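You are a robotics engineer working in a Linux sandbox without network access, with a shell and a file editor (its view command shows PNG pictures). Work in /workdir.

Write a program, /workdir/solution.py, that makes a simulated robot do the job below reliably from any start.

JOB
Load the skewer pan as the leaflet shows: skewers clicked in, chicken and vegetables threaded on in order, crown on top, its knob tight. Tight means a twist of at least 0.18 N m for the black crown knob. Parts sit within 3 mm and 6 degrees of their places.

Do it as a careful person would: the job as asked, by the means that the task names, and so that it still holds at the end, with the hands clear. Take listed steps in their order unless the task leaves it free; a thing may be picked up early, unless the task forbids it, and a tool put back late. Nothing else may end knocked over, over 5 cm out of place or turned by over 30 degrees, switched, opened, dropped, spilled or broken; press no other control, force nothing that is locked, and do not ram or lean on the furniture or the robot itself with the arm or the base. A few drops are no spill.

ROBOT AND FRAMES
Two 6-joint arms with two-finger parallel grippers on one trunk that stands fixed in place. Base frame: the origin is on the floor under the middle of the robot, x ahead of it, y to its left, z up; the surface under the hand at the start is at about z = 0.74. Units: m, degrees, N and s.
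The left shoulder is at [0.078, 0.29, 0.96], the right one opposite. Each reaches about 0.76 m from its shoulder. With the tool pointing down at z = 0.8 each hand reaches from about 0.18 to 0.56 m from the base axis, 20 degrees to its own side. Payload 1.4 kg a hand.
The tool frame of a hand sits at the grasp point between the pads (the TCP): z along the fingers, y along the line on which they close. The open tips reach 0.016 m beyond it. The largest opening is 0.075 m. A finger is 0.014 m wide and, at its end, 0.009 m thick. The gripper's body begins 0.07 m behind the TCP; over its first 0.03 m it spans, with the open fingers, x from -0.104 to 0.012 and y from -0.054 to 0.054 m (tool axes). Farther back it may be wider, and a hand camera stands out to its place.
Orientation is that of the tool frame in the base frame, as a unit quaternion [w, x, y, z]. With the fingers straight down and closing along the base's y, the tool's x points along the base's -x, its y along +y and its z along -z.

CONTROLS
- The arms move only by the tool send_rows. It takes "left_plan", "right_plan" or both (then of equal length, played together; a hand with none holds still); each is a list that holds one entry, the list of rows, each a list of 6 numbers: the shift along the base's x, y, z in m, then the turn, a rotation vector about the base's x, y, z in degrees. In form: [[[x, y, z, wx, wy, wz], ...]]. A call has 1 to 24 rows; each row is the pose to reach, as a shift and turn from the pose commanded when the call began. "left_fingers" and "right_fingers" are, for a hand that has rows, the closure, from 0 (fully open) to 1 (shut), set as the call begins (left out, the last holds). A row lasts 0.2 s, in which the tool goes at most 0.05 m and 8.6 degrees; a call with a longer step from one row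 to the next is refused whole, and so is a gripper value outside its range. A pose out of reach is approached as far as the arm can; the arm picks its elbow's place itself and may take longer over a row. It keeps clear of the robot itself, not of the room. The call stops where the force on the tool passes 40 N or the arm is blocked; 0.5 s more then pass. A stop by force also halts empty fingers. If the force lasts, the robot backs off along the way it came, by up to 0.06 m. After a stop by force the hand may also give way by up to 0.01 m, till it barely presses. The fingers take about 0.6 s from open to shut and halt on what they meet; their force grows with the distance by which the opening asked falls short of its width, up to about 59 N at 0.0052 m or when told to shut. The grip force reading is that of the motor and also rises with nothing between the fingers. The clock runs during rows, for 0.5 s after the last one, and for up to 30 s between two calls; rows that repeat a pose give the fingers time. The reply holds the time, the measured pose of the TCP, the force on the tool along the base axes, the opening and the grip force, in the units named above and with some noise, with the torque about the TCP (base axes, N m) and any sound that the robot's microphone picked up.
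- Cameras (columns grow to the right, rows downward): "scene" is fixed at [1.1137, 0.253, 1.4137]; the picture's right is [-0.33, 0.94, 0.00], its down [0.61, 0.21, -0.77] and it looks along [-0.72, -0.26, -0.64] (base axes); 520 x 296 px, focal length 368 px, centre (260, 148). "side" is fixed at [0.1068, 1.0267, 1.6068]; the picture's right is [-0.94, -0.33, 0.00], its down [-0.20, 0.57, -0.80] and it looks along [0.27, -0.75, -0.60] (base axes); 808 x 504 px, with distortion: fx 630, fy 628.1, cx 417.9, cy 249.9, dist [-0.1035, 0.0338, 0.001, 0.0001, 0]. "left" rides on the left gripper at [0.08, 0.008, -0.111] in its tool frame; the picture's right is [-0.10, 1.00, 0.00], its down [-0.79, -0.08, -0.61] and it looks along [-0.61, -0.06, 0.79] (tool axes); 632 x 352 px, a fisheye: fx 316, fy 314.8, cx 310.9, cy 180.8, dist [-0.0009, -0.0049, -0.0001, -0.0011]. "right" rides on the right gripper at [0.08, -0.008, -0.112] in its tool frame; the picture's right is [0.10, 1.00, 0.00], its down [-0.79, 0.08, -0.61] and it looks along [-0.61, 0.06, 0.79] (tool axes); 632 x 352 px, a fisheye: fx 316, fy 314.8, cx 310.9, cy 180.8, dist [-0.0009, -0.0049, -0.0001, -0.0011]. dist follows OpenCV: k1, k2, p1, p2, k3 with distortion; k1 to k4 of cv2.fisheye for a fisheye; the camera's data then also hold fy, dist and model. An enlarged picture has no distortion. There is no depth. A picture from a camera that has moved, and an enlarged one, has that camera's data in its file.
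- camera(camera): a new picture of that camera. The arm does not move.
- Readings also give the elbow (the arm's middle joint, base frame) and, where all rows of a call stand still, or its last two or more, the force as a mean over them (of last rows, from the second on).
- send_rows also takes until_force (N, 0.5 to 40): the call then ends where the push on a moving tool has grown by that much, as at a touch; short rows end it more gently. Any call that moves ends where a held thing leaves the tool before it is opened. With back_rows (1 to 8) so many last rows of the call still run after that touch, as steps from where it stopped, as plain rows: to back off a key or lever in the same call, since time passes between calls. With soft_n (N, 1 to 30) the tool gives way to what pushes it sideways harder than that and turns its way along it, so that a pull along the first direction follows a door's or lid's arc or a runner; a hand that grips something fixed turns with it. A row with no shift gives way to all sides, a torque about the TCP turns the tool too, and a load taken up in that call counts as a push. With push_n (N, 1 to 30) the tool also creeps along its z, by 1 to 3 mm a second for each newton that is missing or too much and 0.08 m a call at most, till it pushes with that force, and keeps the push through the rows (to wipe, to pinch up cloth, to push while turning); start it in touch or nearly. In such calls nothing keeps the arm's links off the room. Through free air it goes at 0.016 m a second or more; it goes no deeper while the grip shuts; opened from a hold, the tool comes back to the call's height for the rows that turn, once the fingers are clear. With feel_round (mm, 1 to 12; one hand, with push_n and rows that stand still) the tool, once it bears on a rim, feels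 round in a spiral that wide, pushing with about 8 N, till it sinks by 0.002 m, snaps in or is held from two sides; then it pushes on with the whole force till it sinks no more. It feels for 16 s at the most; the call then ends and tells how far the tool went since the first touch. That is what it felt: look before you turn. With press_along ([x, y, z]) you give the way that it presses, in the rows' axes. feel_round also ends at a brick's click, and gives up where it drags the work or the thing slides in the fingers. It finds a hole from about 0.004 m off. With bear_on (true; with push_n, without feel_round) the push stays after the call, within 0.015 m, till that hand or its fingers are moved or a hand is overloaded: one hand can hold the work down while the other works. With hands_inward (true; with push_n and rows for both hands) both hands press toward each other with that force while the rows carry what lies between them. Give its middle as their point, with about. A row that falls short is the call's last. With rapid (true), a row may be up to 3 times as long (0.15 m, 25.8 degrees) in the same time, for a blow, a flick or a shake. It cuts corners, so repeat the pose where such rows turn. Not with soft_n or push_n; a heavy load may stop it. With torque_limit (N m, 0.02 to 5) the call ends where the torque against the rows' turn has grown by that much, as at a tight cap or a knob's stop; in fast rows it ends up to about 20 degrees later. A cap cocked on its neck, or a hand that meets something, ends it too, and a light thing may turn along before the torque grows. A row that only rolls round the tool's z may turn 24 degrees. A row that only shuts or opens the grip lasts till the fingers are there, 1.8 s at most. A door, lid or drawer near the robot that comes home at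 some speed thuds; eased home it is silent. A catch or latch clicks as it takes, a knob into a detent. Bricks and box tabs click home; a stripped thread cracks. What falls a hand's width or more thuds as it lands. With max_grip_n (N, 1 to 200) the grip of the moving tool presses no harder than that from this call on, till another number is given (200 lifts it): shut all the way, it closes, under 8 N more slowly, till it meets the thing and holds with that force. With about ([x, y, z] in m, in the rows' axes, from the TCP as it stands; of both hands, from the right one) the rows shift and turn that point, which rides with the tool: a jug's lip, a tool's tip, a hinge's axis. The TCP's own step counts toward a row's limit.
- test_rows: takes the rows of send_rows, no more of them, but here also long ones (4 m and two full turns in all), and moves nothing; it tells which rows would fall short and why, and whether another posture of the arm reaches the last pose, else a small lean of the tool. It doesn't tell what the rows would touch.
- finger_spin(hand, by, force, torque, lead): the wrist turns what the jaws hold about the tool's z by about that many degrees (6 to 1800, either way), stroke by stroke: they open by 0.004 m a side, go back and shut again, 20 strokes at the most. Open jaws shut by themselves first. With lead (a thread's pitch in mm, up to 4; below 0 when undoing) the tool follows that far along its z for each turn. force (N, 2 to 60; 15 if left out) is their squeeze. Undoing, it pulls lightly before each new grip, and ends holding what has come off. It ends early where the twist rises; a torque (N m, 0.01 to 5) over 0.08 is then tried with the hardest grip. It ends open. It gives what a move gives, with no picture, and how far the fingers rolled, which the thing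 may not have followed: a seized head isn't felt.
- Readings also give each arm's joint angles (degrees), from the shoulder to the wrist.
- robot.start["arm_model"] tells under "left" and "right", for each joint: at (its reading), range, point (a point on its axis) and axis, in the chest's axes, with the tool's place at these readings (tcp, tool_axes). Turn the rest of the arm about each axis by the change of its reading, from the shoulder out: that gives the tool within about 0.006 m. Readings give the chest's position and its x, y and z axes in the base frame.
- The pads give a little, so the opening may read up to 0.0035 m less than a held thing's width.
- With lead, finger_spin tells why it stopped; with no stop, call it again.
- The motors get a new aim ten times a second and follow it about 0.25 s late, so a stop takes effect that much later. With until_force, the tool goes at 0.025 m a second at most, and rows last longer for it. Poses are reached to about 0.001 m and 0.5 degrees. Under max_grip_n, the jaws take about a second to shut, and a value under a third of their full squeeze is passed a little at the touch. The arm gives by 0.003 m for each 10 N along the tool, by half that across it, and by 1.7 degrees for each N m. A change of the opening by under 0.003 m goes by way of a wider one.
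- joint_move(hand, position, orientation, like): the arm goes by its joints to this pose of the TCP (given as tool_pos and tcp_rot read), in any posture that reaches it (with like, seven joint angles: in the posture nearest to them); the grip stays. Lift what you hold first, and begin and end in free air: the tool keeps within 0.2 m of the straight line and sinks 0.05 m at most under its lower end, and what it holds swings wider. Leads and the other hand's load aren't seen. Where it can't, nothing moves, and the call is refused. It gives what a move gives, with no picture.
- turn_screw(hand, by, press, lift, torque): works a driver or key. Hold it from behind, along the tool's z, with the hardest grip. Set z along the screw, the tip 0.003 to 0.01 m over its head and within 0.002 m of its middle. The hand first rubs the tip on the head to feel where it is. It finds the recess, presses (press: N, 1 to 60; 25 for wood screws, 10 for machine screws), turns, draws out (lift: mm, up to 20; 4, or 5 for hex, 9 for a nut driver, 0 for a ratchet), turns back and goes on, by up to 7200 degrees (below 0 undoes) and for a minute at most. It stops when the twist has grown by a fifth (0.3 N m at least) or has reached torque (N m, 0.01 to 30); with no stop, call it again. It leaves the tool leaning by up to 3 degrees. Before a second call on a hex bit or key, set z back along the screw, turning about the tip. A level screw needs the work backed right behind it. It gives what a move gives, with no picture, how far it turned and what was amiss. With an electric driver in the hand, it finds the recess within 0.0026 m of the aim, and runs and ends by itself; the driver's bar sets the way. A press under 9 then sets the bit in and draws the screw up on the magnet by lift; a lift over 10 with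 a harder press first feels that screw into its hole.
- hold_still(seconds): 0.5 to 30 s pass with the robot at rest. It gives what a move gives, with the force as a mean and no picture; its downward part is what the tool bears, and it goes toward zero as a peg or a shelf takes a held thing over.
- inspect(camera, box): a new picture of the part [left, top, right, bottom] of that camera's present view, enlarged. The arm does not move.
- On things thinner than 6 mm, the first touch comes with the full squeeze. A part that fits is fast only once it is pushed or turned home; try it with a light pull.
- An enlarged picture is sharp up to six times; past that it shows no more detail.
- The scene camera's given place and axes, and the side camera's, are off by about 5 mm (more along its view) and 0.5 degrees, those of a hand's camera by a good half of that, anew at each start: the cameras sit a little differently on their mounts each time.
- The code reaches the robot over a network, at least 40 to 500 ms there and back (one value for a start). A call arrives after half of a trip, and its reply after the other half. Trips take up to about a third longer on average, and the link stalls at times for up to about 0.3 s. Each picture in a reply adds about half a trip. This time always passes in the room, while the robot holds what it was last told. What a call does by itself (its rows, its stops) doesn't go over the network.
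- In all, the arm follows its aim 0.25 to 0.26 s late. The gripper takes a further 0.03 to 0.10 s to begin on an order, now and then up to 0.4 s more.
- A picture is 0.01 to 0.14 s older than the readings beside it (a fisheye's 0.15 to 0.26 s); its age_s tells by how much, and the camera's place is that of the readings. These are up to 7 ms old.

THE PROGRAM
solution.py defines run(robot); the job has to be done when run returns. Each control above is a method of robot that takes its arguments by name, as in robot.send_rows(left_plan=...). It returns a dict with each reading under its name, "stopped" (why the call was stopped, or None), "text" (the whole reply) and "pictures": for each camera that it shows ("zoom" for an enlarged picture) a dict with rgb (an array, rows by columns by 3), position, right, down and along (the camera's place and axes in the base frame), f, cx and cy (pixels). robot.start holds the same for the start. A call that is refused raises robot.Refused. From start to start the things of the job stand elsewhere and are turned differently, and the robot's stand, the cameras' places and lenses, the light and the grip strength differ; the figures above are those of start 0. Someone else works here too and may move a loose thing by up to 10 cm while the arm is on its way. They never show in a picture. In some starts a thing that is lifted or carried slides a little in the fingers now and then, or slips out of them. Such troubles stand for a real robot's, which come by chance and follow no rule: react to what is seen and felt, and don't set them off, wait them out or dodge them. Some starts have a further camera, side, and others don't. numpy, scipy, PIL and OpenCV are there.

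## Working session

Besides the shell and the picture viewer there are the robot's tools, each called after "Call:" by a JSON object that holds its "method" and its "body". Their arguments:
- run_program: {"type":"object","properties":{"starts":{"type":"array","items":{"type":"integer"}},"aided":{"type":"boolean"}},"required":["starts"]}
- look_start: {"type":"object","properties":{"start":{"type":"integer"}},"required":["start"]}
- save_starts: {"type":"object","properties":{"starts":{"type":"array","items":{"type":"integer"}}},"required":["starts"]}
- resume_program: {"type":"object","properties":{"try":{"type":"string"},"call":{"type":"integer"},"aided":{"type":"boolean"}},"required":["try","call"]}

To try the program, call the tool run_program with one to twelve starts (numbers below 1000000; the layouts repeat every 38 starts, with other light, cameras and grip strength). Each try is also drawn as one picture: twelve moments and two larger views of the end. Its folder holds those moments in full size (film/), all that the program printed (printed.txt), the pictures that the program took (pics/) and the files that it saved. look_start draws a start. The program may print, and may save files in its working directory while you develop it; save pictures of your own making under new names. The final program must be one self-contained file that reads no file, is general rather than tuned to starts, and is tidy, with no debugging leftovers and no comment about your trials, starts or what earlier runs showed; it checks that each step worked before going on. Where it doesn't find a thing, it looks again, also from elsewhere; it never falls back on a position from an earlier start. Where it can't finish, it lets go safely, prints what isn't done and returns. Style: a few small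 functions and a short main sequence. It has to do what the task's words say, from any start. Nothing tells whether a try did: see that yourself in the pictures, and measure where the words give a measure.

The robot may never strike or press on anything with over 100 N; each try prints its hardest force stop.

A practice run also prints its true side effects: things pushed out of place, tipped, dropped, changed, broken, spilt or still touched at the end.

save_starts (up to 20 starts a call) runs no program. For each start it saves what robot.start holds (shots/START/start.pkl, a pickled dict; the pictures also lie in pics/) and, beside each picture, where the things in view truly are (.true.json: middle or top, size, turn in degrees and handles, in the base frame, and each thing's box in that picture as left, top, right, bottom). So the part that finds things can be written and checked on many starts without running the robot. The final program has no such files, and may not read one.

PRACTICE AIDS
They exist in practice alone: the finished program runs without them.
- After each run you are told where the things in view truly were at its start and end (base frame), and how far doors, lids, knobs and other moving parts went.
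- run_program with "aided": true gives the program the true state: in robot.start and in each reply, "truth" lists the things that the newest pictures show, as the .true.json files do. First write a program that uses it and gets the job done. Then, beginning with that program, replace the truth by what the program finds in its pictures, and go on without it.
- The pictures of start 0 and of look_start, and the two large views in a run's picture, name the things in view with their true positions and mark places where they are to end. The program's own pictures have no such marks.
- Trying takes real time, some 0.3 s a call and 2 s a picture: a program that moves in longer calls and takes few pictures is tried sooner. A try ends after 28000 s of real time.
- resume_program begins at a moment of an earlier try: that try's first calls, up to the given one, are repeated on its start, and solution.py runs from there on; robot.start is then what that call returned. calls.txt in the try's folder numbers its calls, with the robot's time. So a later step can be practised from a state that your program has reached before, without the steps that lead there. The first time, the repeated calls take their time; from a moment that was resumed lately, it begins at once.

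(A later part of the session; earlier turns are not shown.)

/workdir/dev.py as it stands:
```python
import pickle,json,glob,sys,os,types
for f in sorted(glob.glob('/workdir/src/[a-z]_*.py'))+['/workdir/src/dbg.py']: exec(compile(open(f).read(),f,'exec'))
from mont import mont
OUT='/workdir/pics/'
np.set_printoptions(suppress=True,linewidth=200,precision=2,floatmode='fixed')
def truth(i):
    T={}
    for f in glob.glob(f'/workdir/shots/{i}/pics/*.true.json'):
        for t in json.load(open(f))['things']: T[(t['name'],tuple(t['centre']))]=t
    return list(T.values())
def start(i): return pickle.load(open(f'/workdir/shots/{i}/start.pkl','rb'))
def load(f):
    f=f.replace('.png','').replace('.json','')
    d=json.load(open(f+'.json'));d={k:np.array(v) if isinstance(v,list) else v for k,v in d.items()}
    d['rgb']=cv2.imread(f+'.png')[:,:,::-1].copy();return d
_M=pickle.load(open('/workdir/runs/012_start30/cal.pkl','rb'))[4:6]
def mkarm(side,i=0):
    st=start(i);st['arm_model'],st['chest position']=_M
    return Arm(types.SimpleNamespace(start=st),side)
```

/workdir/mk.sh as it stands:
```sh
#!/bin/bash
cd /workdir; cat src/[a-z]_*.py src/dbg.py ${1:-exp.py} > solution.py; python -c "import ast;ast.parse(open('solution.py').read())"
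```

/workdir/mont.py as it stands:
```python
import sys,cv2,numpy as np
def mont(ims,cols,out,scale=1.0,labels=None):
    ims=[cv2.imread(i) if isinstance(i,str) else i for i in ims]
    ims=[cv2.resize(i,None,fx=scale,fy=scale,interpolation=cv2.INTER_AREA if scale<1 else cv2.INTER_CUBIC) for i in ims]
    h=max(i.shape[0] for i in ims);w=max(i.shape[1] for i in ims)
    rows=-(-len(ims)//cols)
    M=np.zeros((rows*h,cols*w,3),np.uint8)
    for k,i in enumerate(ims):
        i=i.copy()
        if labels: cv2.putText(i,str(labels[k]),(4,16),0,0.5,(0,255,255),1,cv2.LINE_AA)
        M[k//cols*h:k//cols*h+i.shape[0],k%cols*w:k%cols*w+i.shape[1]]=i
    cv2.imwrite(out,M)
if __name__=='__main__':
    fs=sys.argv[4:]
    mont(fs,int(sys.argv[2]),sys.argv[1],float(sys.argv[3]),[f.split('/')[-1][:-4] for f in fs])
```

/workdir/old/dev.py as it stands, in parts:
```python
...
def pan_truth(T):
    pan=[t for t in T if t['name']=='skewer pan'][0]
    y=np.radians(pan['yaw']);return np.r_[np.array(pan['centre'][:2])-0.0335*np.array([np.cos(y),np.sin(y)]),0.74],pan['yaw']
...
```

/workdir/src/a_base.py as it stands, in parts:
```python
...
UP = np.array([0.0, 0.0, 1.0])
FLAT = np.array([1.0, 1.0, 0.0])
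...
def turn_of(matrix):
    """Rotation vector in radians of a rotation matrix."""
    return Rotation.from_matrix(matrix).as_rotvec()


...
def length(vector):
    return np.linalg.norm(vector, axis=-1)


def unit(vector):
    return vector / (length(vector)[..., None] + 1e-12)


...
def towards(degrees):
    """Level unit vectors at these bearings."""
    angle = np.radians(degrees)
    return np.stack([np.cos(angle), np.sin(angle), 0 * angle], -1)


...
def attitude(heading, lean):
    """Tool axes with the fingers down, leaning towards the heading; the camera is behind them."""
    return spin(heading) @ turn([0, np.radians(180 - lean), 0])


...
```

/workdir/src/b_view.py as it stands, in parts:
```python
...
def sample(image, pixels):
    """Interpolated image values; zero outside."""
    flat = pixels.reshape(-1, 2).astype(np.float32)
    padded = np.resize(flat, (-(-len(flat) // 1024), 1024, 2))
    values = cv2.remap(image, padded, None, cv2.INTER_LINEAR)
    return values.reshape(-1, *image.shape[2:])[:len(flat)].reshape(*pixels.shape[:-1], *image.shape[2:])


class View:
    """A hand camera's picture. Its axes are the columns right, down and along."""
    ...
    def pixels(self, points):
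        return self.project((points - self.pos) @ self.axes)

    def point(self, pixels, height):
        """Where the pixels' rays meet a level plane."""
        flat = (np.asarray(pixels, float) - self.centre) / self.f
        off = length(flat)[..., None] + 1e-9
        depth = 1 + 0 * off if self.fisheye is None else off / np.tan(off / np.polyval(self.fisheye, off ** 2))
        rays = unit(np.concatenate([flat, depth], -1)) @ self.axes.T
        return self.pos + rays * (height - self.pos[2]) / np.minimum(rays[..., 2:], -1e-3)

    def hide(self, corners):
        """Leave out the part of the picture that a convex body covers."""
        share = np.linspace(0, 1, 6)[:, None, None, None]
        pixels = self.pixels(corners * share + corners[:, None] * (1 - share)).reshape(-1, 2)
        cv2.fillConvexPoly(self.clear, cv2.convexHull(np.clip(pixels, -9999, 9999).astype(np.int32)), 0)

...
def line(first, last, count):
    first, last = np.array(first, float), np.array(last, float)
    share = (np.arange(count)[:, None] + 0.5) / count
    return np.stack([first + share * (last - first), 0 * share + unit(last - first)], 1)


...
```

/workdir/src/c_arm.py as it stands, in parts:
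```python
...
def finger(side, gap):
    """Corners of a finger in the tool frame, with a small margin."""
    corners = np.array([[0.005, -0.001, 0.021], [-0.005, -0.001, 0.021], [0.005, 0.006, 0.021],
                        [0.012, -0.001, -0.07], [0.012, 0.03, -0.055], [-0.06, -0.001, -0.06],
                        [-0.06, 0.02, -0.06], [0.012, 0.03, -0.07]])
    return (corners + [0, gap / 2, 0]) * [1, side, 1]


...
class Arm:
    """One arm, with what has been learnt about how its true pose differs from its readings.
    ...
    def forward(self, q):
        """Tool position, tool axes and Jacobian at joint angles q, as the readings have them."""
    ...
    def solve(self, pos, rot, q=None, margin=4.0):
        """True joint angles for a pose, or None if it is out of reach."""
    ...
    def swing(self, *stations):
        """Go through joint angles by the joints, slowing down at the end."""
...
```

View /workdir/pics/m.png

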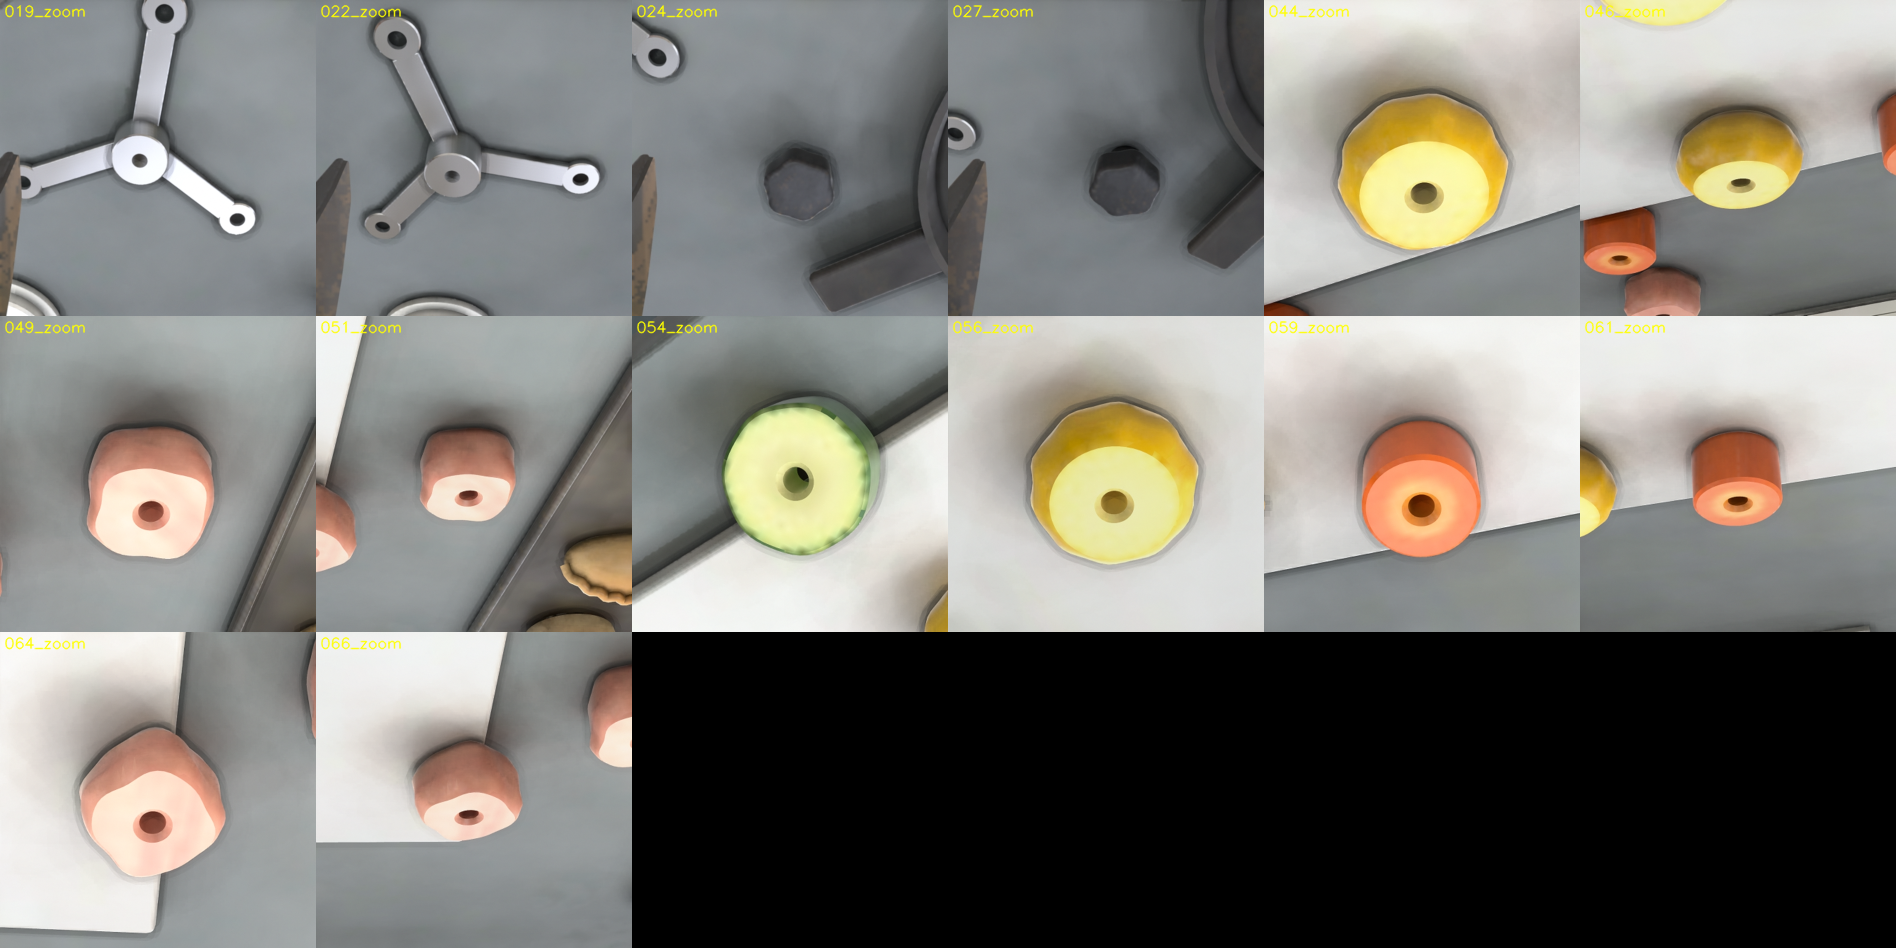

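```bash
cd /workdir && cat >> dev.py <<'E'
def views(run):
    """Logged views of a run as View objects (needs the calls' pictures in order)."""
    log=pickle.load(open(f'/workdir/runs/{run}/views.pkl','rb'))
    files=[f for f in sorted(glob.glob(f'/workdir/runs/{run}/pics/*.png'),key=lambda f:int(os.path.basename(f).split('_')[0])) if not os.path.basename(f).startswith('000') and 'scene' not in f and 'side' not in f]
    files=files[-len(log):] if len(files)>len(log) else files
    out=[]
    for l,f in zip(log,files):
        v=View(load(f),l['pos'],l['axes']);v.log=l;v.file=f;pos,rot=l['tool']
        body = np.array([[x, y, z] for x in (-0.06, 0.014) for y in (-0.055, 0.055) for z in (-0.064, -0.1)])
        for corners in finger(1, l['gap']), finger(-1, l['gap']), body: v.hide(corners @ rot.T + pos)
        out.append(v)
    return out
def ortho(v,c,half,n=400):
    g=np.mgrid[half:-half:n*1j,half:-half:n*1j].transpose(1,2,0)
    return sample(v.rgb,v.pixels(c+np.concatenate([g,0*g[...,:1]],-1)))
E
cat > g4.py <<'E'
from dev import *
V={os.path.basename(v.file)[:3]:v for v in views('019_start0')}
ims=[]
for n,z,px in (('044',.772,(215,388)),('056',.772,(332,375)),('059',.772,(315,378)),('061',.772,(315,371)),('049',.762,(302,389)),('064',.772,(305,381))):
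    v=V[n];c=v.point(px,z);print(n,c*1000,v.pos*1000)
    im=ortho(v,c,.03,600)[:,:,::-1].copy()
    for r in range(2,30,2):
        for a in range(0,360,45): cv2.circle(im,tuple(np.int32(300+r*10*towards(a)[:2])),2,(255,0,0) if r%10 else (0,0,255),-1)
    ims.append(im)
cv2.imwrite('pics/m.png',np.vstack([np.hstack(ims[:3]),np.hstack(ims[3:])]))
E
python g4.py
```

```text
044 [495.47 152.39 772.00] [351.73 209.76 990.09]
056 [385.45 183.93 772.00] [ 261.54  234.84 1000.12]
059 [511.18 234.90 772.00] [ 373.87  259.41 1000.03]
061 [505.76 236.24 772.00] [210.25 282.29 958.38]
049 [446.17 417.12 762.00] [290.40 368.89 986.86]
064 [479.95 357.03 772.00] [335.53 340.67 994.05]
```

View /workdir/pics/m.png

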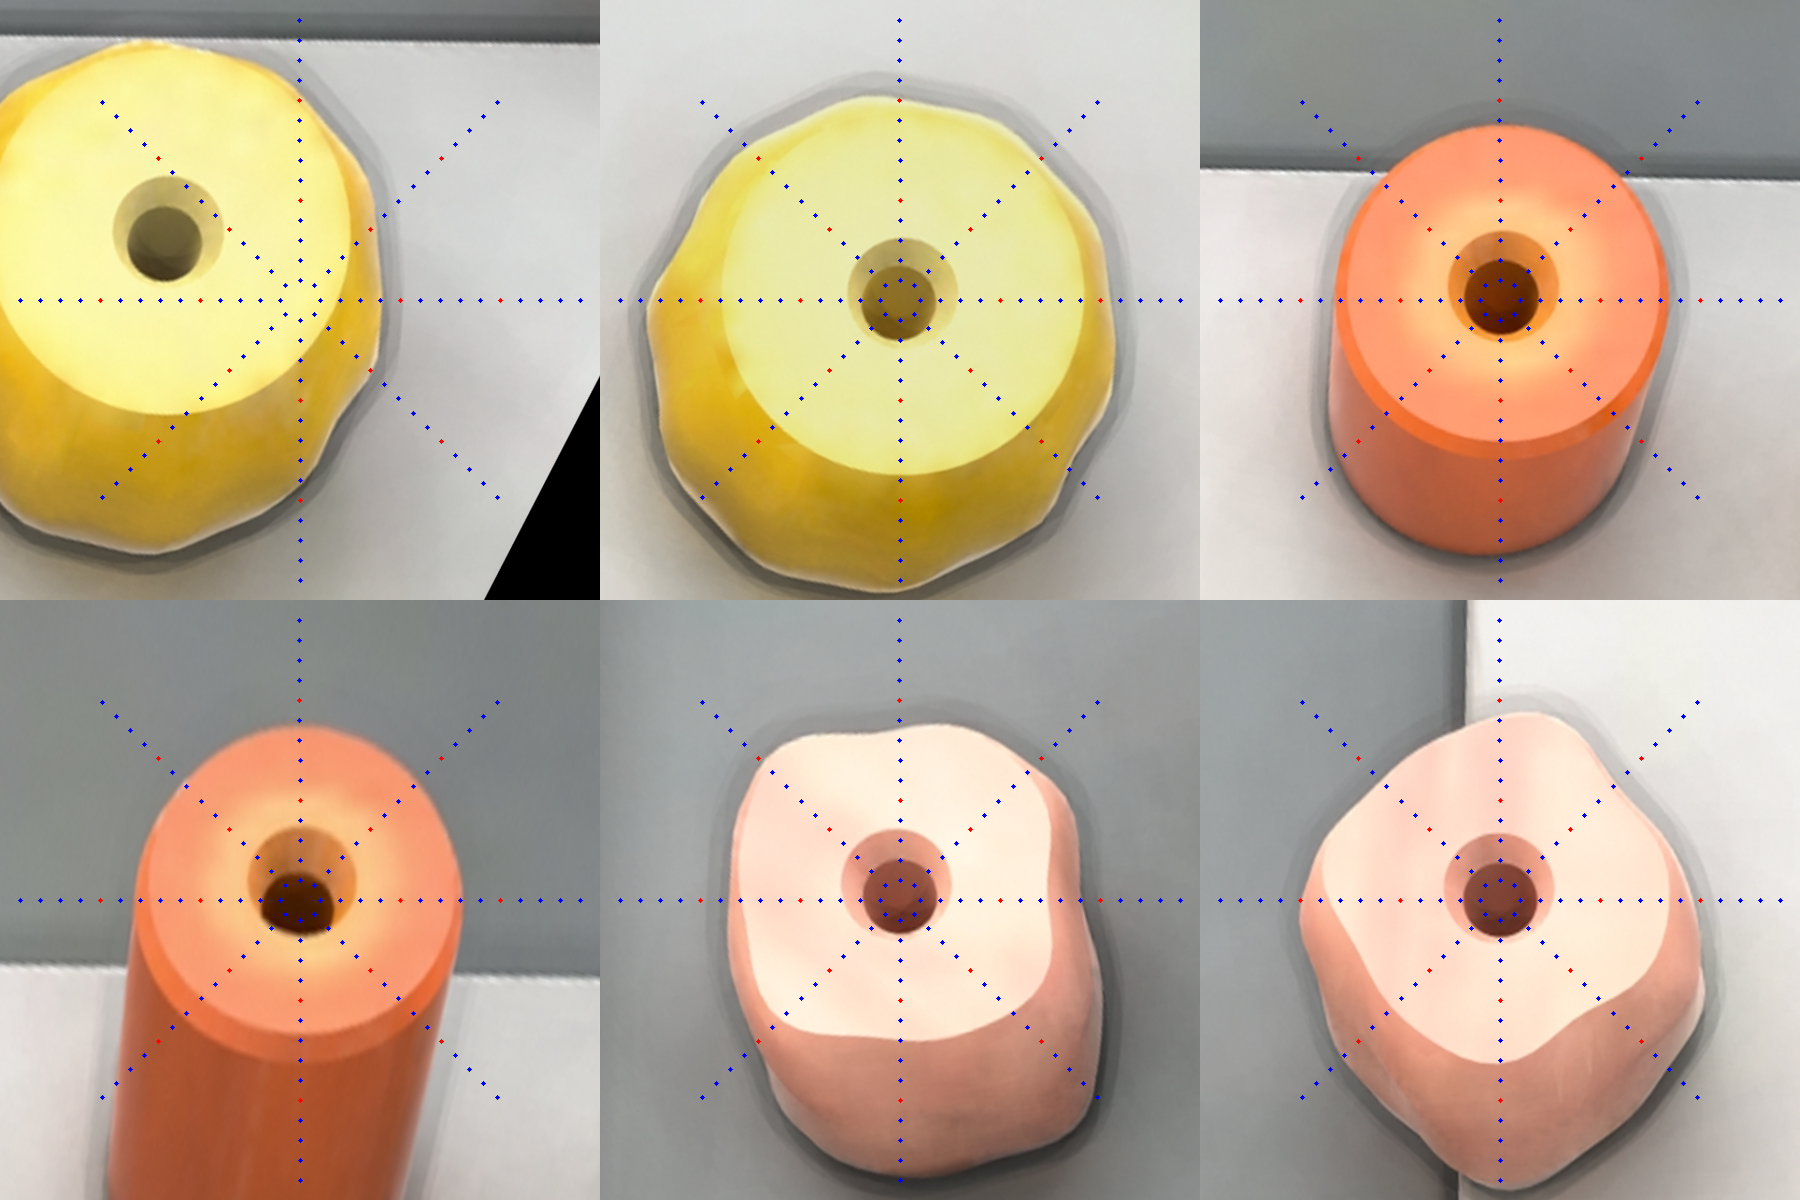

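```bash
cd /workdir; cat > g5.py <<'E'
from dev import *
V={os.path.basename(v.file)[:3]:v for v in views('019_start0')}
ims=[]
rays=[]
for n,px in (('024',(334,384)),('027',(354,380))):
    v=V[n];a=v.point(px,.76);rays.append((v.pos,unit(a-v.pos)));print(v.pos*1000,rays[-1][1])
M=sum(np.eye(3)-np.outer(d,d) for p,d in rays);b=sum((np.eye(3)-np.outer(d,d))@p for p,d in rays);c=np.linalg.solve(M,b);print(c*1000)
for n,px in (('024',(334,384)),('027',(354,380))):
    v=V[n];c=v.point(px,.764)
    im=ortho(v,c,.03,600)[:,:,::-1].copy();im=np.clip(im*2.0,0,255).astype(np.uint8)
    for r in range(2,30,2):
        for a in range(0,360,45): cv2.circle(im,tuple(np.int32(300+r*10*towards(a)[:2])),2,(255,0,0) if r%10 else (0,0,255),-1)
    ims.append(im)
im=cv2.imread('runs/019_start0/film/11_104s.png') if 0 else None
v=load('shots/0/pics/000_side.png');d=v
import cv2
P=np.array([[.467,-.261,.755]]);Rm=np.array([d['right'],d['down'],d['along']]);u,_=cv2.projectPoints((P-d['position'])@Rm.T,np.zeros(3),np.zeros(3),np.array([[d['f'],0,d['cx']],[0,d['fy'],d['cy']],[0,0,1]]),d['dist']);u=u.ravel().astype(int)
ims.append(cv2.resize(d['rgb'][u[1]-20:u[1]+20,u[0]-20:u[0]+20,::-1],(600,600),interpolation=cv2.INTER_CUBIC))
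cv2.imwrite('pics/m.png',np.hstack(ims))
E
python g5.py
```

```text
[ 345.46 -157.86 1033.77] [ 0.41 -0.33 -0.85]
[405.21 -89.98 976.10] [ 0.25 -0.61 -0.75]
[ 476.06 -264.94  761.29]
```

View /workdir/pics/m.png

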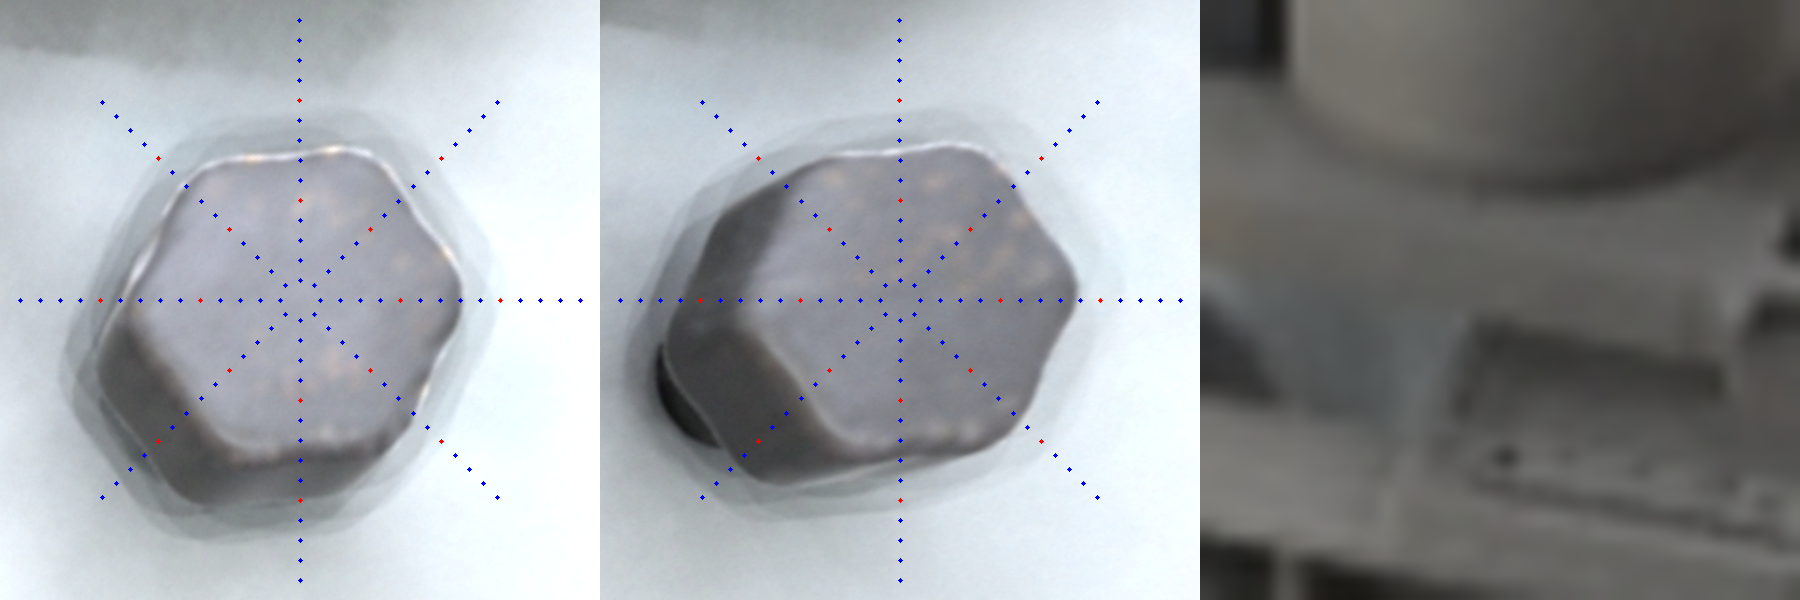

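```bash
cd /workdir; cat > g6.py <<'E'
from dev import *
im=np.full((5*250,8*240,3),255,np.uint8)
for i in range(38):
    T=truth(i);st=start(i)
    R=np.array([.06,-.3,0]);L=R*[1,-1,1]
    g=lambda n:[t for t in T if n in t['name']]
    c,yaw=pan_truth({'truth':g('skewer pan')})
    sk=np.array([t['centre'] for t in g('steel')]);cr=np.array([t['centre'] for t in g('crown')]);fd=np.array([t['centre'] for t in g('round')+g('chunk')])
    d=lambda p,b:length((p-b)*FLAT)
    print(i,'pan %.2f/%.2f yaw %d'%(d(c,R),d(c,L),yaw),'sk',d(sk,R).max().round(2),d(sk,L).max().round(2),'cr',d(cr,R),'food maxL %.2f maxmin %.2f nR %d n %d'%(d(fd,L).max(),np.minimum(d(fd,L),d(fd,R)).max(),(d(fd,R)<.58).sum(),len(fd)),'knob' if g('knob') else '')
    o=np.array([(i%8)*240+135,(i//8)*250+230])
    P=lambda p:tuple(np.int32(o-np.array([p[1],p[0]])*240))
    cv2.circle(im,P(c),24,(0,0,0),1);cv2.line(im,P(c+.1*towards(yaw)),P(c+.165*towards(yaw)),(0,0,0),6)
    for s in sk: cv2.circle(im,P(s),6,(0,120,200),-1)
    for s in cr: cv2.circle(im,P(s),15,(150,150,150),1)
    for s in fd: cv2.circle(im,P(s),5,(0,160,0) if s[2]<.753 else (0,0,255),-1)
    for b in R,L: cv2.circle(im,P(b),4,(255,0,0),-1);cv2.ellipse(im,P(b),(127,127),0,*((200,300) if b[1]<0 else (240,340)),(255,200,200),1)
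    cv2.putText(im,str(i),tuple(o+[-130,-200]),0,.6,(0,0,0),1)
cv2.imwrite('pics/m.png',im)
E
python g6.py
```

```text
0 pan 0.52/0.66 yaw -97 sk 0.35 0.49 cr [0.29] food maxL 0.62 maxmin 0.62 nR 4 n 12 
1 pan 0.52/0.57 yaw -90 sk 0.41 0.41 cr [0.28] food maxL 0.55 maxmin 0.55 nR 2 n 12 
2 pan 0.41/0.55 yaw -84 sk 0.36 0.39 cr [0.17] food maxL 0.49 maxmin 0.49 nR 5 n 12 
3 pan 0.50/0.56 yaw -96 sk 0.38 0.42 cr [0.25] food maxL 0.60 maxmin 0.60 nR 3 n 12 
4 pan 0.41/0.62 yaw -97 sk 0.24 0.49 cr [0.19] food maxL 0.55 maxmin 0.54 nR 7 n 12 
5 pan 0.54/0.64 yaw -89 sk 0.39 0.48 cr [0.28] food maxL 0.60 maxmin 0.60 nR 2 n 12 
6 pan 0.46/0.67 yaw -90 sk 0.3 0.59 cr [0.30] food maxL 0.65 maxmin 0.65 nR 7 n 12 
7 pan 0.56/0.71 yaw -98 sk 0.38 0.55 cr [0.33] food maxL 0.65 maxmin 0.65 nR 1 n 12 
8 pan 0.47/0.57 yaw -87 sk 0.31 0.47 cr [0.22] food maxL 0.57 maxmin 0.57 nR 4 n 12 
9 pan 0.54/0.71 yaw -84 sk 0.37 0.61 cr [0.32] food maxL 0.67 maxmin 0.67 nR 5 n 12 
10 pan 0.49/0.69 yaw -93 sk 0.36 0.54 cr [0.30] food maxL 0.67 maxmin 0.67 nR 6 n 12 
11 pan 0.44/0.65 yaw -88 sk 0.29 0.46 cr [0.23] food maxL 0.60 maxmin 0.60 nR 7 n 12 
12 pan 0.55/0.61 yaw -98 sk 0.43 0.47 cr [0.29] food maxL 0.58 maxmin 0.58 nR 2 n 12 
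13 pan 0.47/0.63 yaw -105 sk 0.31 0.45 cr [0.20] food maxL 0.55 maxmin 0.55 nR 6 n 12 
14 pan 0.52/0.51 yaw -91 sk 0.43 0.36 cr [0.24] food maxL 0.56 maxmin 0.56 nR 3 n 12 
15 pan 0.68/0.66 yaw -45 sk 0.53 0.64 cr [0.62] food maxL 0.51 maxmin 0.49 nR 6 n 12 
16 pan 0.45/0.64 yaw -77 sk 0.27 0.49 cr [0.22] food maxL 0.58 maxmin 0.58 nR 3 n 12 
17 pan 0.52/0.75 yaw -89 sk 0.37 0.67 cr [0.36] food maxL 0.69 maxmin 0.64 nR 5 n 12 
18 pan 0.52/0.68 yaw -96 sk 0.35 0.54 cr [0.24] food maxL 0.66 maxmin 0.66 nR 4 n 12 
19 pan 0.50/0.64 yaw -74 sk 0.36 0.48 cr [0.26] food maxL 0.59 maxmin 0.59 nR 5 n 12 
20 pan 0.38/0.57 yaw -90 sk 0.24 0.49 cr [0.16] food maxL 0.52 maxmin 0.52 nR 6 n 12 
21 pan 0.60/0.74 yaw -88 sk 0.45 0.61 cr [0.39] food maxL 0.72 maxmin 0.72 nR 3 n 12 
22 pan 0.54/0.64 yaw -93 sk 0.36 0.5 cr [0.27] food maxL 0.65 maxmin 0.65 nR 3 n 12 
23 pan 0.54/0.54 yaw -90 sk 0.42 0.41 cr [0.28] food maxL 0.59 maxmin 0.59 nR 3 n 12 
24 pan 0.40/0.66 yaw -79 sk 0.3 0.51 cr [0.21] food maxL 0.62 maxmin 0.56 nR 8 n 12 
25 pan 0.59/0.71 yaw -87 sk 0.44 0.53 cr [0.39] food maxL 0.70 maxmin 0.70 nR 2 n 12 
26 pan 0.55/0.58 yaw -87 sk 0.41 0.44 cr [0.29] food maxL 0.64 maxmin 0.64 nR 1 n 12 
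27 pan 0.51/0.66 yaw -95 sk 0.35 0.55 cr [0.29] food maxL 0.60 maxmin 0.60 nR 7 n 12 
28 pan 0.49/0.65 yaw -83 sk 0.32 0.5 cr [0.28] food maxL 0.61 maxmin 0.61 nR 4 n 12 
29 pan 0.53/0.52 yaw -88 sk 0.42 0.4 cr [0.25] food maxL 0.52 maxmin 0.52 nR 2 n 12 
30 pan 0.45/0.57 yaw -90 sk 0.31 0.47 cr [0.21] food maxL 0.56 maxmin 0.56 nR 5 n 12 
31 pan 0.58/0.68 yaw -80 sk 0.37 0.53 cr [0.33] food maxL 0.67 maxmin 0.67 nR 2 n 12 
32 pan 0.56/0.59 yaw -80 sk 0.49 0.43 cr [0.31] food maxL 0.55 maxmin 0.55 nR 2 n 12 
33 pan 0.54/0.51 yaw -87 sk 0.46 0.31 cr [0.26] food maxL 0.55 maxmin 0.55 nR 2 n 12 
34 pan 0.50/0.50 yaw -90 sk 0.41 0.38 cr [0.26] food maxL 0.55 maxmin 0.55 nR 2 n 12 
35 pan 0.51/0.60 yaw -87 sk 0.36 0.47 cr [0.23] food maxL 0.60 maxmin 0.60 nR 4 n 12 
36 pan 0.50/0.70 yaw -90 sk 0.35 0.59 cr [0.32] food maxL 0.67 maxmin 0.61 nR 6 n 12 
37 pan 0.52/0.66 yaw -90 sk 0.36 0.56 cr [0.28] food maxL 0.65 maxmin 0.65 nR 3 n 12 
```

View /workdir/pics/m.png

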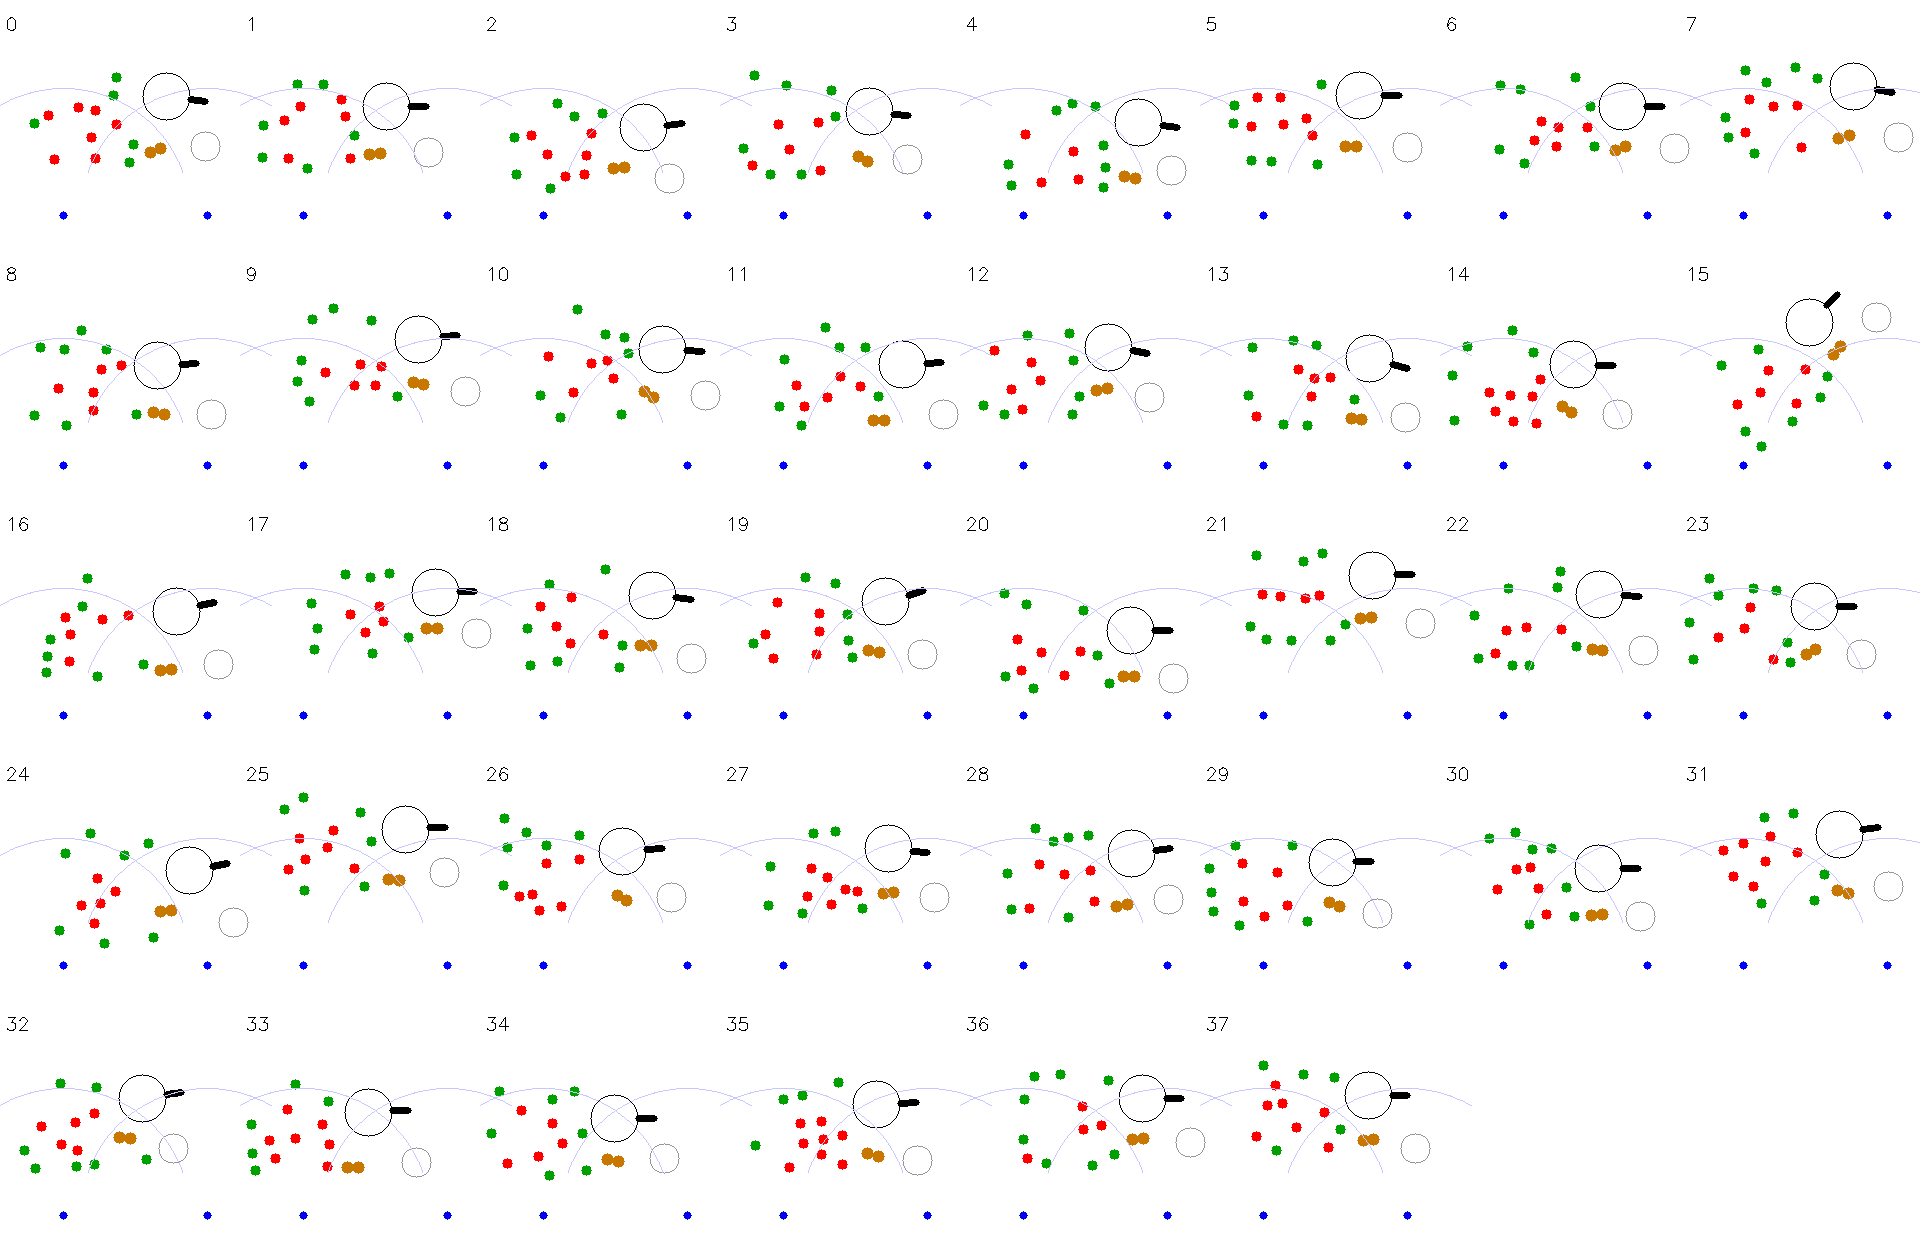

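```bash
cd /workdir
cat > exp4.py <<'E'
import re
def run(robot):
    L=Arm(robot,'left')
    L.swing(L.solve(np.array([.4,.3,.9]),attitude(0,0)))
    p0,r0,_=L.forward(L.aim)
    for b in (0,-50):
     for z in (.76,.85,.97):
      for lean in (-20,0,20,40):
        out=[]
        for h in (0,45,90,-45,-90):
            R=attitude(b+h,lean);rs=np.arange(.36,.05,-.015)
            rows=[[*(L.base+r*towards(b)+UP*z-p0),*np.degrees(turn_of(R@r0.T))] for r in rs]
            t=robot.test_rows(left_plan=[rows])['text']
            if b==0 and z==.76 and lean==0 and h==0: print(t)
            m=re.search(r'row (\d+): ([^;]*)',t)
            mine=[r for r in rs if L.solve(L.base+r*towards(b)+UP*z,R,L.middle) is not None]
            out.append('%.3f %s/%.3f'%(rs[int(m.group(1))-1] if m else 0,m.group(2)[-10:] if m else '',min(mine+[9])))
        print(b,z,lean,out)
E
./mk.sh exp4.py
```

```text
(no output)
```

Call:
{"method": "run_program", "body": {"starts": [0], "aided": true}}

```text
start 0: the program ran to its end; ended at 65 s after 121 calls; force stops 0; side effects: none; picture: runs/020_start0/film.png
truly, at the start (base frame, m): skewer pan middle [0.551, -0.165, 0.821], turned -97.0 degrees; squash round middle [0.5, 0.166, 0.761], turned -84.0 degrees; chicken chunk middle [0.444, 0.419, 0.751], turned -33.0 degrees; courgette round middle [0.292, 0.334, 0.757], turned 111.0 degrees; carrot round middle [0.559, 0.088, 0.751], turned -105.0 degrees; courgette round middle [0.441, 0.076, 0.761], turned 95.0 degrees; chicken chunk middle [0.634, 0.079, 0.751], turned 67.0 degrees; courgette round middle [0.299, 0.163, 0.758], turned 1.0 degrees; squash round middle [0.385, 0.182, 0.761], turned -118.0 degrees; carrot round middle [0.511, 0.236,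 0.761], turned -61.0 degrees; chicken chunk middle [0.479, 0.359, 0.761], turned -90.0 degrees; carrot round middle [0.28, 0.022, 0.751], turned 40.0 degrees; squash round middle [0.355, 0.007, 0.751], turned -80.0 degrees; three-armed crown middle [0.347, -0.294, 0.749], turned -76.0 degrees; steel skewer middle [0.325, -0.064, 0.823], turned -72.0 degrees; steel skewer middle [0.339, -0.107, 0.823], turned -72.0 degrees
truly, at the end (base frame, m): skewer pan middle [0.551, -0.165, 0.821], turned -97.0 degrees; squash round middle [0.5, 0.166, 0.761], turned -84.0 degrees; chicken chunk middle [0.444, 0.419, 0.751], turned -33.0 degrees; courgette round middle [0.292, 0.334, 0.757], turned 111.0 degrees; carrot round middle [0.559, 0.088, 0.751], turned -105.0 degrees; courgette round middle [0.441, 0.076, 0.761], turned 95.0 degrees; chicken chunk middle [0.634, 0.079, 0.751], turned 67.0 degrees; courgette round middle [0.299, 0.163, 0.758], turned 1.0 degrees; squash round middle [0.385, 0.182, 0.761], turned -118.0 degrees; carrot round middle [0.511, 0.236, 0.761], turned -61.0 degrees; chicken chunk middle [0.479, 0.359, 0.761], turned -90.0 degrees; carrot round middle [0.28, 0.022, 0.751], turned 40.0 degrees; squash round middle [0.355, 0.007, 0.751], turned -80.0 degrees; three-armed crown middle [0.347, -0.294, 0.749], turned -76.0 degrees; steel skewer middle [0.325, -0.064, 0.823], turned -72.0 degrees; steel skewer middle [0.339, -0.107, 0.823], turned -72.0 degrees
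 "0.135 bot's body/0.060", "0.135 bot's body/0.060", "0.135 bot's body/0.060"]
0 0.85 40 ["0.195 bot's body/0.120", "0.135 bot's body/0.090", '0.165  shoulder)/0.225', "0.135 bot's body/0.090", '0.165  shoulder)/0.225']
0 0.97 -20 ['0.360  shoulder)/9.000', '0.360  shoulder)/9.000', "0.105 bot's body/0.135", '0.360  shoulder)/9.000', "0.105 bot's body/0.135"]
0 0.97 0 ["0.060 bot's body/0.090", "0.090 bot's body/0.090", "0.105 bot's body/0.120", "0.090 bot's body/0.090", "0.105 bot's body/0.120"]
0 0.97 20 ["0.105 bot's body/0.060", "0.090 bot's body/0.090", "0.105 bot's body/0.150", "0.090 bot's body/0.090", "0.105 bot's body/0.150"]
0 0.97 40 ["0.195 bot's body/0.060", '0.105  shoulder)/0.120', '0.180  shoulder)/0.255', '0.090  shoulder)/0.120', '0.180  shoulder)/0.255']
-50 0.76 -20 ["0.225 bot's body/0.060", "0.150 bot's body/0.060", "0.210 bot's body/0.060", "0.270 bot's body/0.060", "0.345 bot's body/0.060"]
-50 0.76 0 ["0.240 bot's body/0.075", "0.165 bot's body/0.090", "0.225 bot's body/0.105", "0.270 bot's body/0.090", "0.330 bot's body/0.105"]
-50 0.76 20 ["0.285 bot's body/0.165", "0.360 bot's body/0.150", "0.330 bot's body/0.120", "0.255 bot's body/0.150", "0.300 bot's body/0.120"]
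-50 0.76 40 ["0.300 bot's body/0.255", "0.360 bot's body/0.195", "0.360 bot's body/0.225", "0.255 bot's body/0.195", "0.270 bot's body/0.225"]
-50 0.85 -20 ['0.360  other arm/0.060', "0.180 bot's body/0.060", "0.210 bot's body/0.060", '0.360  other arm/0.060', "0.315 bot's body/0.060"]
-50 0.85 0 ["0.210 bot's body/0.060", "0.165 bot's body/0.060", "0.210 bot's body/0.060", "0.225 bot's body/0.060", "0.240 bot's body/0.060"]
-50 0.85 20 ["0.225 bot's body/0.060", "0.180 bot's body/0.060", "0.210 bot's body/0.060", "0.225 bot's body/0.060", "0.240 bot's body/0.060"]
-50 0.85 40 ["0.225 bot's body/0.120", "0.180 bot's body/0.090", "0.225 bot's body/0.225", "0.240 bot's body/0.090", "0.210 bot's body/0.225"]
-50 0.97 -20 ['0.360  shoulder)/9.000', '0.360  shoulder)/9.000', "0.105 bot's body/0.135", '0.360  shoulder)/9.000', "0.105 bot's body/0.135"]
-50 0.97 0 ["0.060 bot's body/0.090", "0.090 bot's body/0.090", "0.105 bot's body/0.120", "0.090 bot's body/0.090", "0.105 bot's body/0.120"]
-50 0.97 20 ["0.105 bot's body/0.060", "0.075 bot's body/0.090", "0.105 bot's body/0.150", "0.090 bot's body/0.090", "0.105 bot's body/0.150"]
-50 0.97 40 ["0.195 bot's body/0.060", "0.105 bot's body/0.120", '0.180  shoulder)/0.255', '0.090  shoulder)/0.120', '0.180  shoulder)/0.255']
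```

```bash
cd /workdir && head -14 runs/020_start0/printed.txt | sed "s/ bot's body/b/g; s/  shoulder)/s/g" | cut -c1-400; python - <<'E'
from dev import *
for side in 'left','right':
    A=mkarm(side,0);print(A.limits,A.points)
m=[]
for i in range(38):
    T=truth(i);fd=np.array([t['centre'] for t in T if 'round' in t['name'] or 'chunk' in t['name']]);k=np.argmin(fd[:,0]);m.append((i,*fd[k,:2],length((fd[k]-[.06,.3,0])*FLAT)))
print(np.array(sorted(m,key=lambda r:r[1]))[:10])
E
python mont.py pics/m.png 2 1.0 shots/15/pics/000_side.png shots/20/pics/000_side.png shots/2/pics/000_scene.png shots/4/pics/000_scene.png
```

```text
0 0.76 -20 ["0.090b/0.060", "0.135b/0.060", "0.150b/0.060", "0.135b/0.060", "0.150b/0.060"]
left hand would fall short: row 16, 17, 18, 19, 20, 21 (row 16: the arm would meet the robot's body; short by 0.012 m and 0.0 degrees; no clear posture reaches the last pose from here)
0 0.76 0 ["0.135b/0.075", "0.150b/0.090", "0.150b/0.105", "0.150b/0.090", "0.150b/0.105"]
0 0.76 20 ["0.225b/0.165", "0.210b/0.150", "0.150b/0.120", "0.195b/0.150", "0.150b/0.120"]
0 0.76 40 ["0.255b/0.255", "0.225b/0.195", '0.165s/0.225', "0.210b/0.195", '0.165s/0.225']
0 0.85 -20 ["0.120b/0.060", "0.135b/0.060", "0.150b/0.060", "0.135b/0.060", "0.150b/0.060"]
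0 0.85 0 ["0.150b/0.060", "0.135b/0.060", "0.135b/0.060", "0.135b/0.060", "0.135b/0.060"]
0 0.85 20 ["0.195b/0.060", "0.135b/0.060", "0.135b/0.060", "0.135b/0.060", "0.135b/0.060"]
0 0.85 40 ["0.195b/0.120", "0.135b/0.090", '0.165s/0.225', "0.135b/0.090", '0.165s/0.225']
0 0.97 -20 ['0.360s/9.000', '0.360s/9.000', "0.105b/0.135", '0.360s/9.000', "0.105b/0.135"]
0 0.97 0 ["0.060b/0.090", "0.090b/0.090", "0.105b/0.120", "0.090b/0.090", "0.105b/0.120"]
0 0.97 20 ["0.105b/0.060", "0.090b/0.090", "0.105b/0.150", "0.090b/0.090", "0.105b/0.150"]
0 0.97 40 ["0.195b/0.060", '0.105s/0.120', '0.180s/0.255', '0.090s/0.120', '0.180s/0.255']
-50 0.76 -20 ["0.225b/0.060", "0.150b/0.060", "0.210b/0.060", "0.270b/0.060", "0.345b/0.060"]
[[-148.00  -88.00   28.00  -88.00    2.00 -118.00]
 [ 173.00  118.00  175.00   88.00  178.00  118.00]] [[0.06 0.30 0.92]
 [0.08 0.31 0.96]
 [0.10 0.33 1.22]
 [0.30 0.47 1.23]
 [0.33 0.50 1.15]
 [0.30 0.47 1.12]]
[[-148.00  -88.00   28.00  -88.00    2.00 -118.00]
 [ 173.00  118.00  175.00   88.00  178.00  118.00]] [[ 0.06 -0.30  0.92]
 [ 0.08 -0.29  0.96]
 [ 0.13 -0.26  1.22]
 [ 0.35 -0.13  1.23]
 [ 0.38 -0.11  1.16]
 [ 0.35 -0.13  1.12]]
[[15.00  0.14  0.22  0.11]
 [24.00  0.15  0.13  0.20]
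 [20.00  0.17  0.26  0.12]
 [ 2.00  0.17  0.27  0.12]
 [ 4.00  0.18 -0.04  0.36]
 [16.00  0.22  0.15  0.22]
 [ 8.00  0.23  0.28  0.17]
 [13.00  0.23  0.12  0.25]
 [29.00  0.23  0.40  0.19]
 [34.00  0.23  0.28  0.17]]
```

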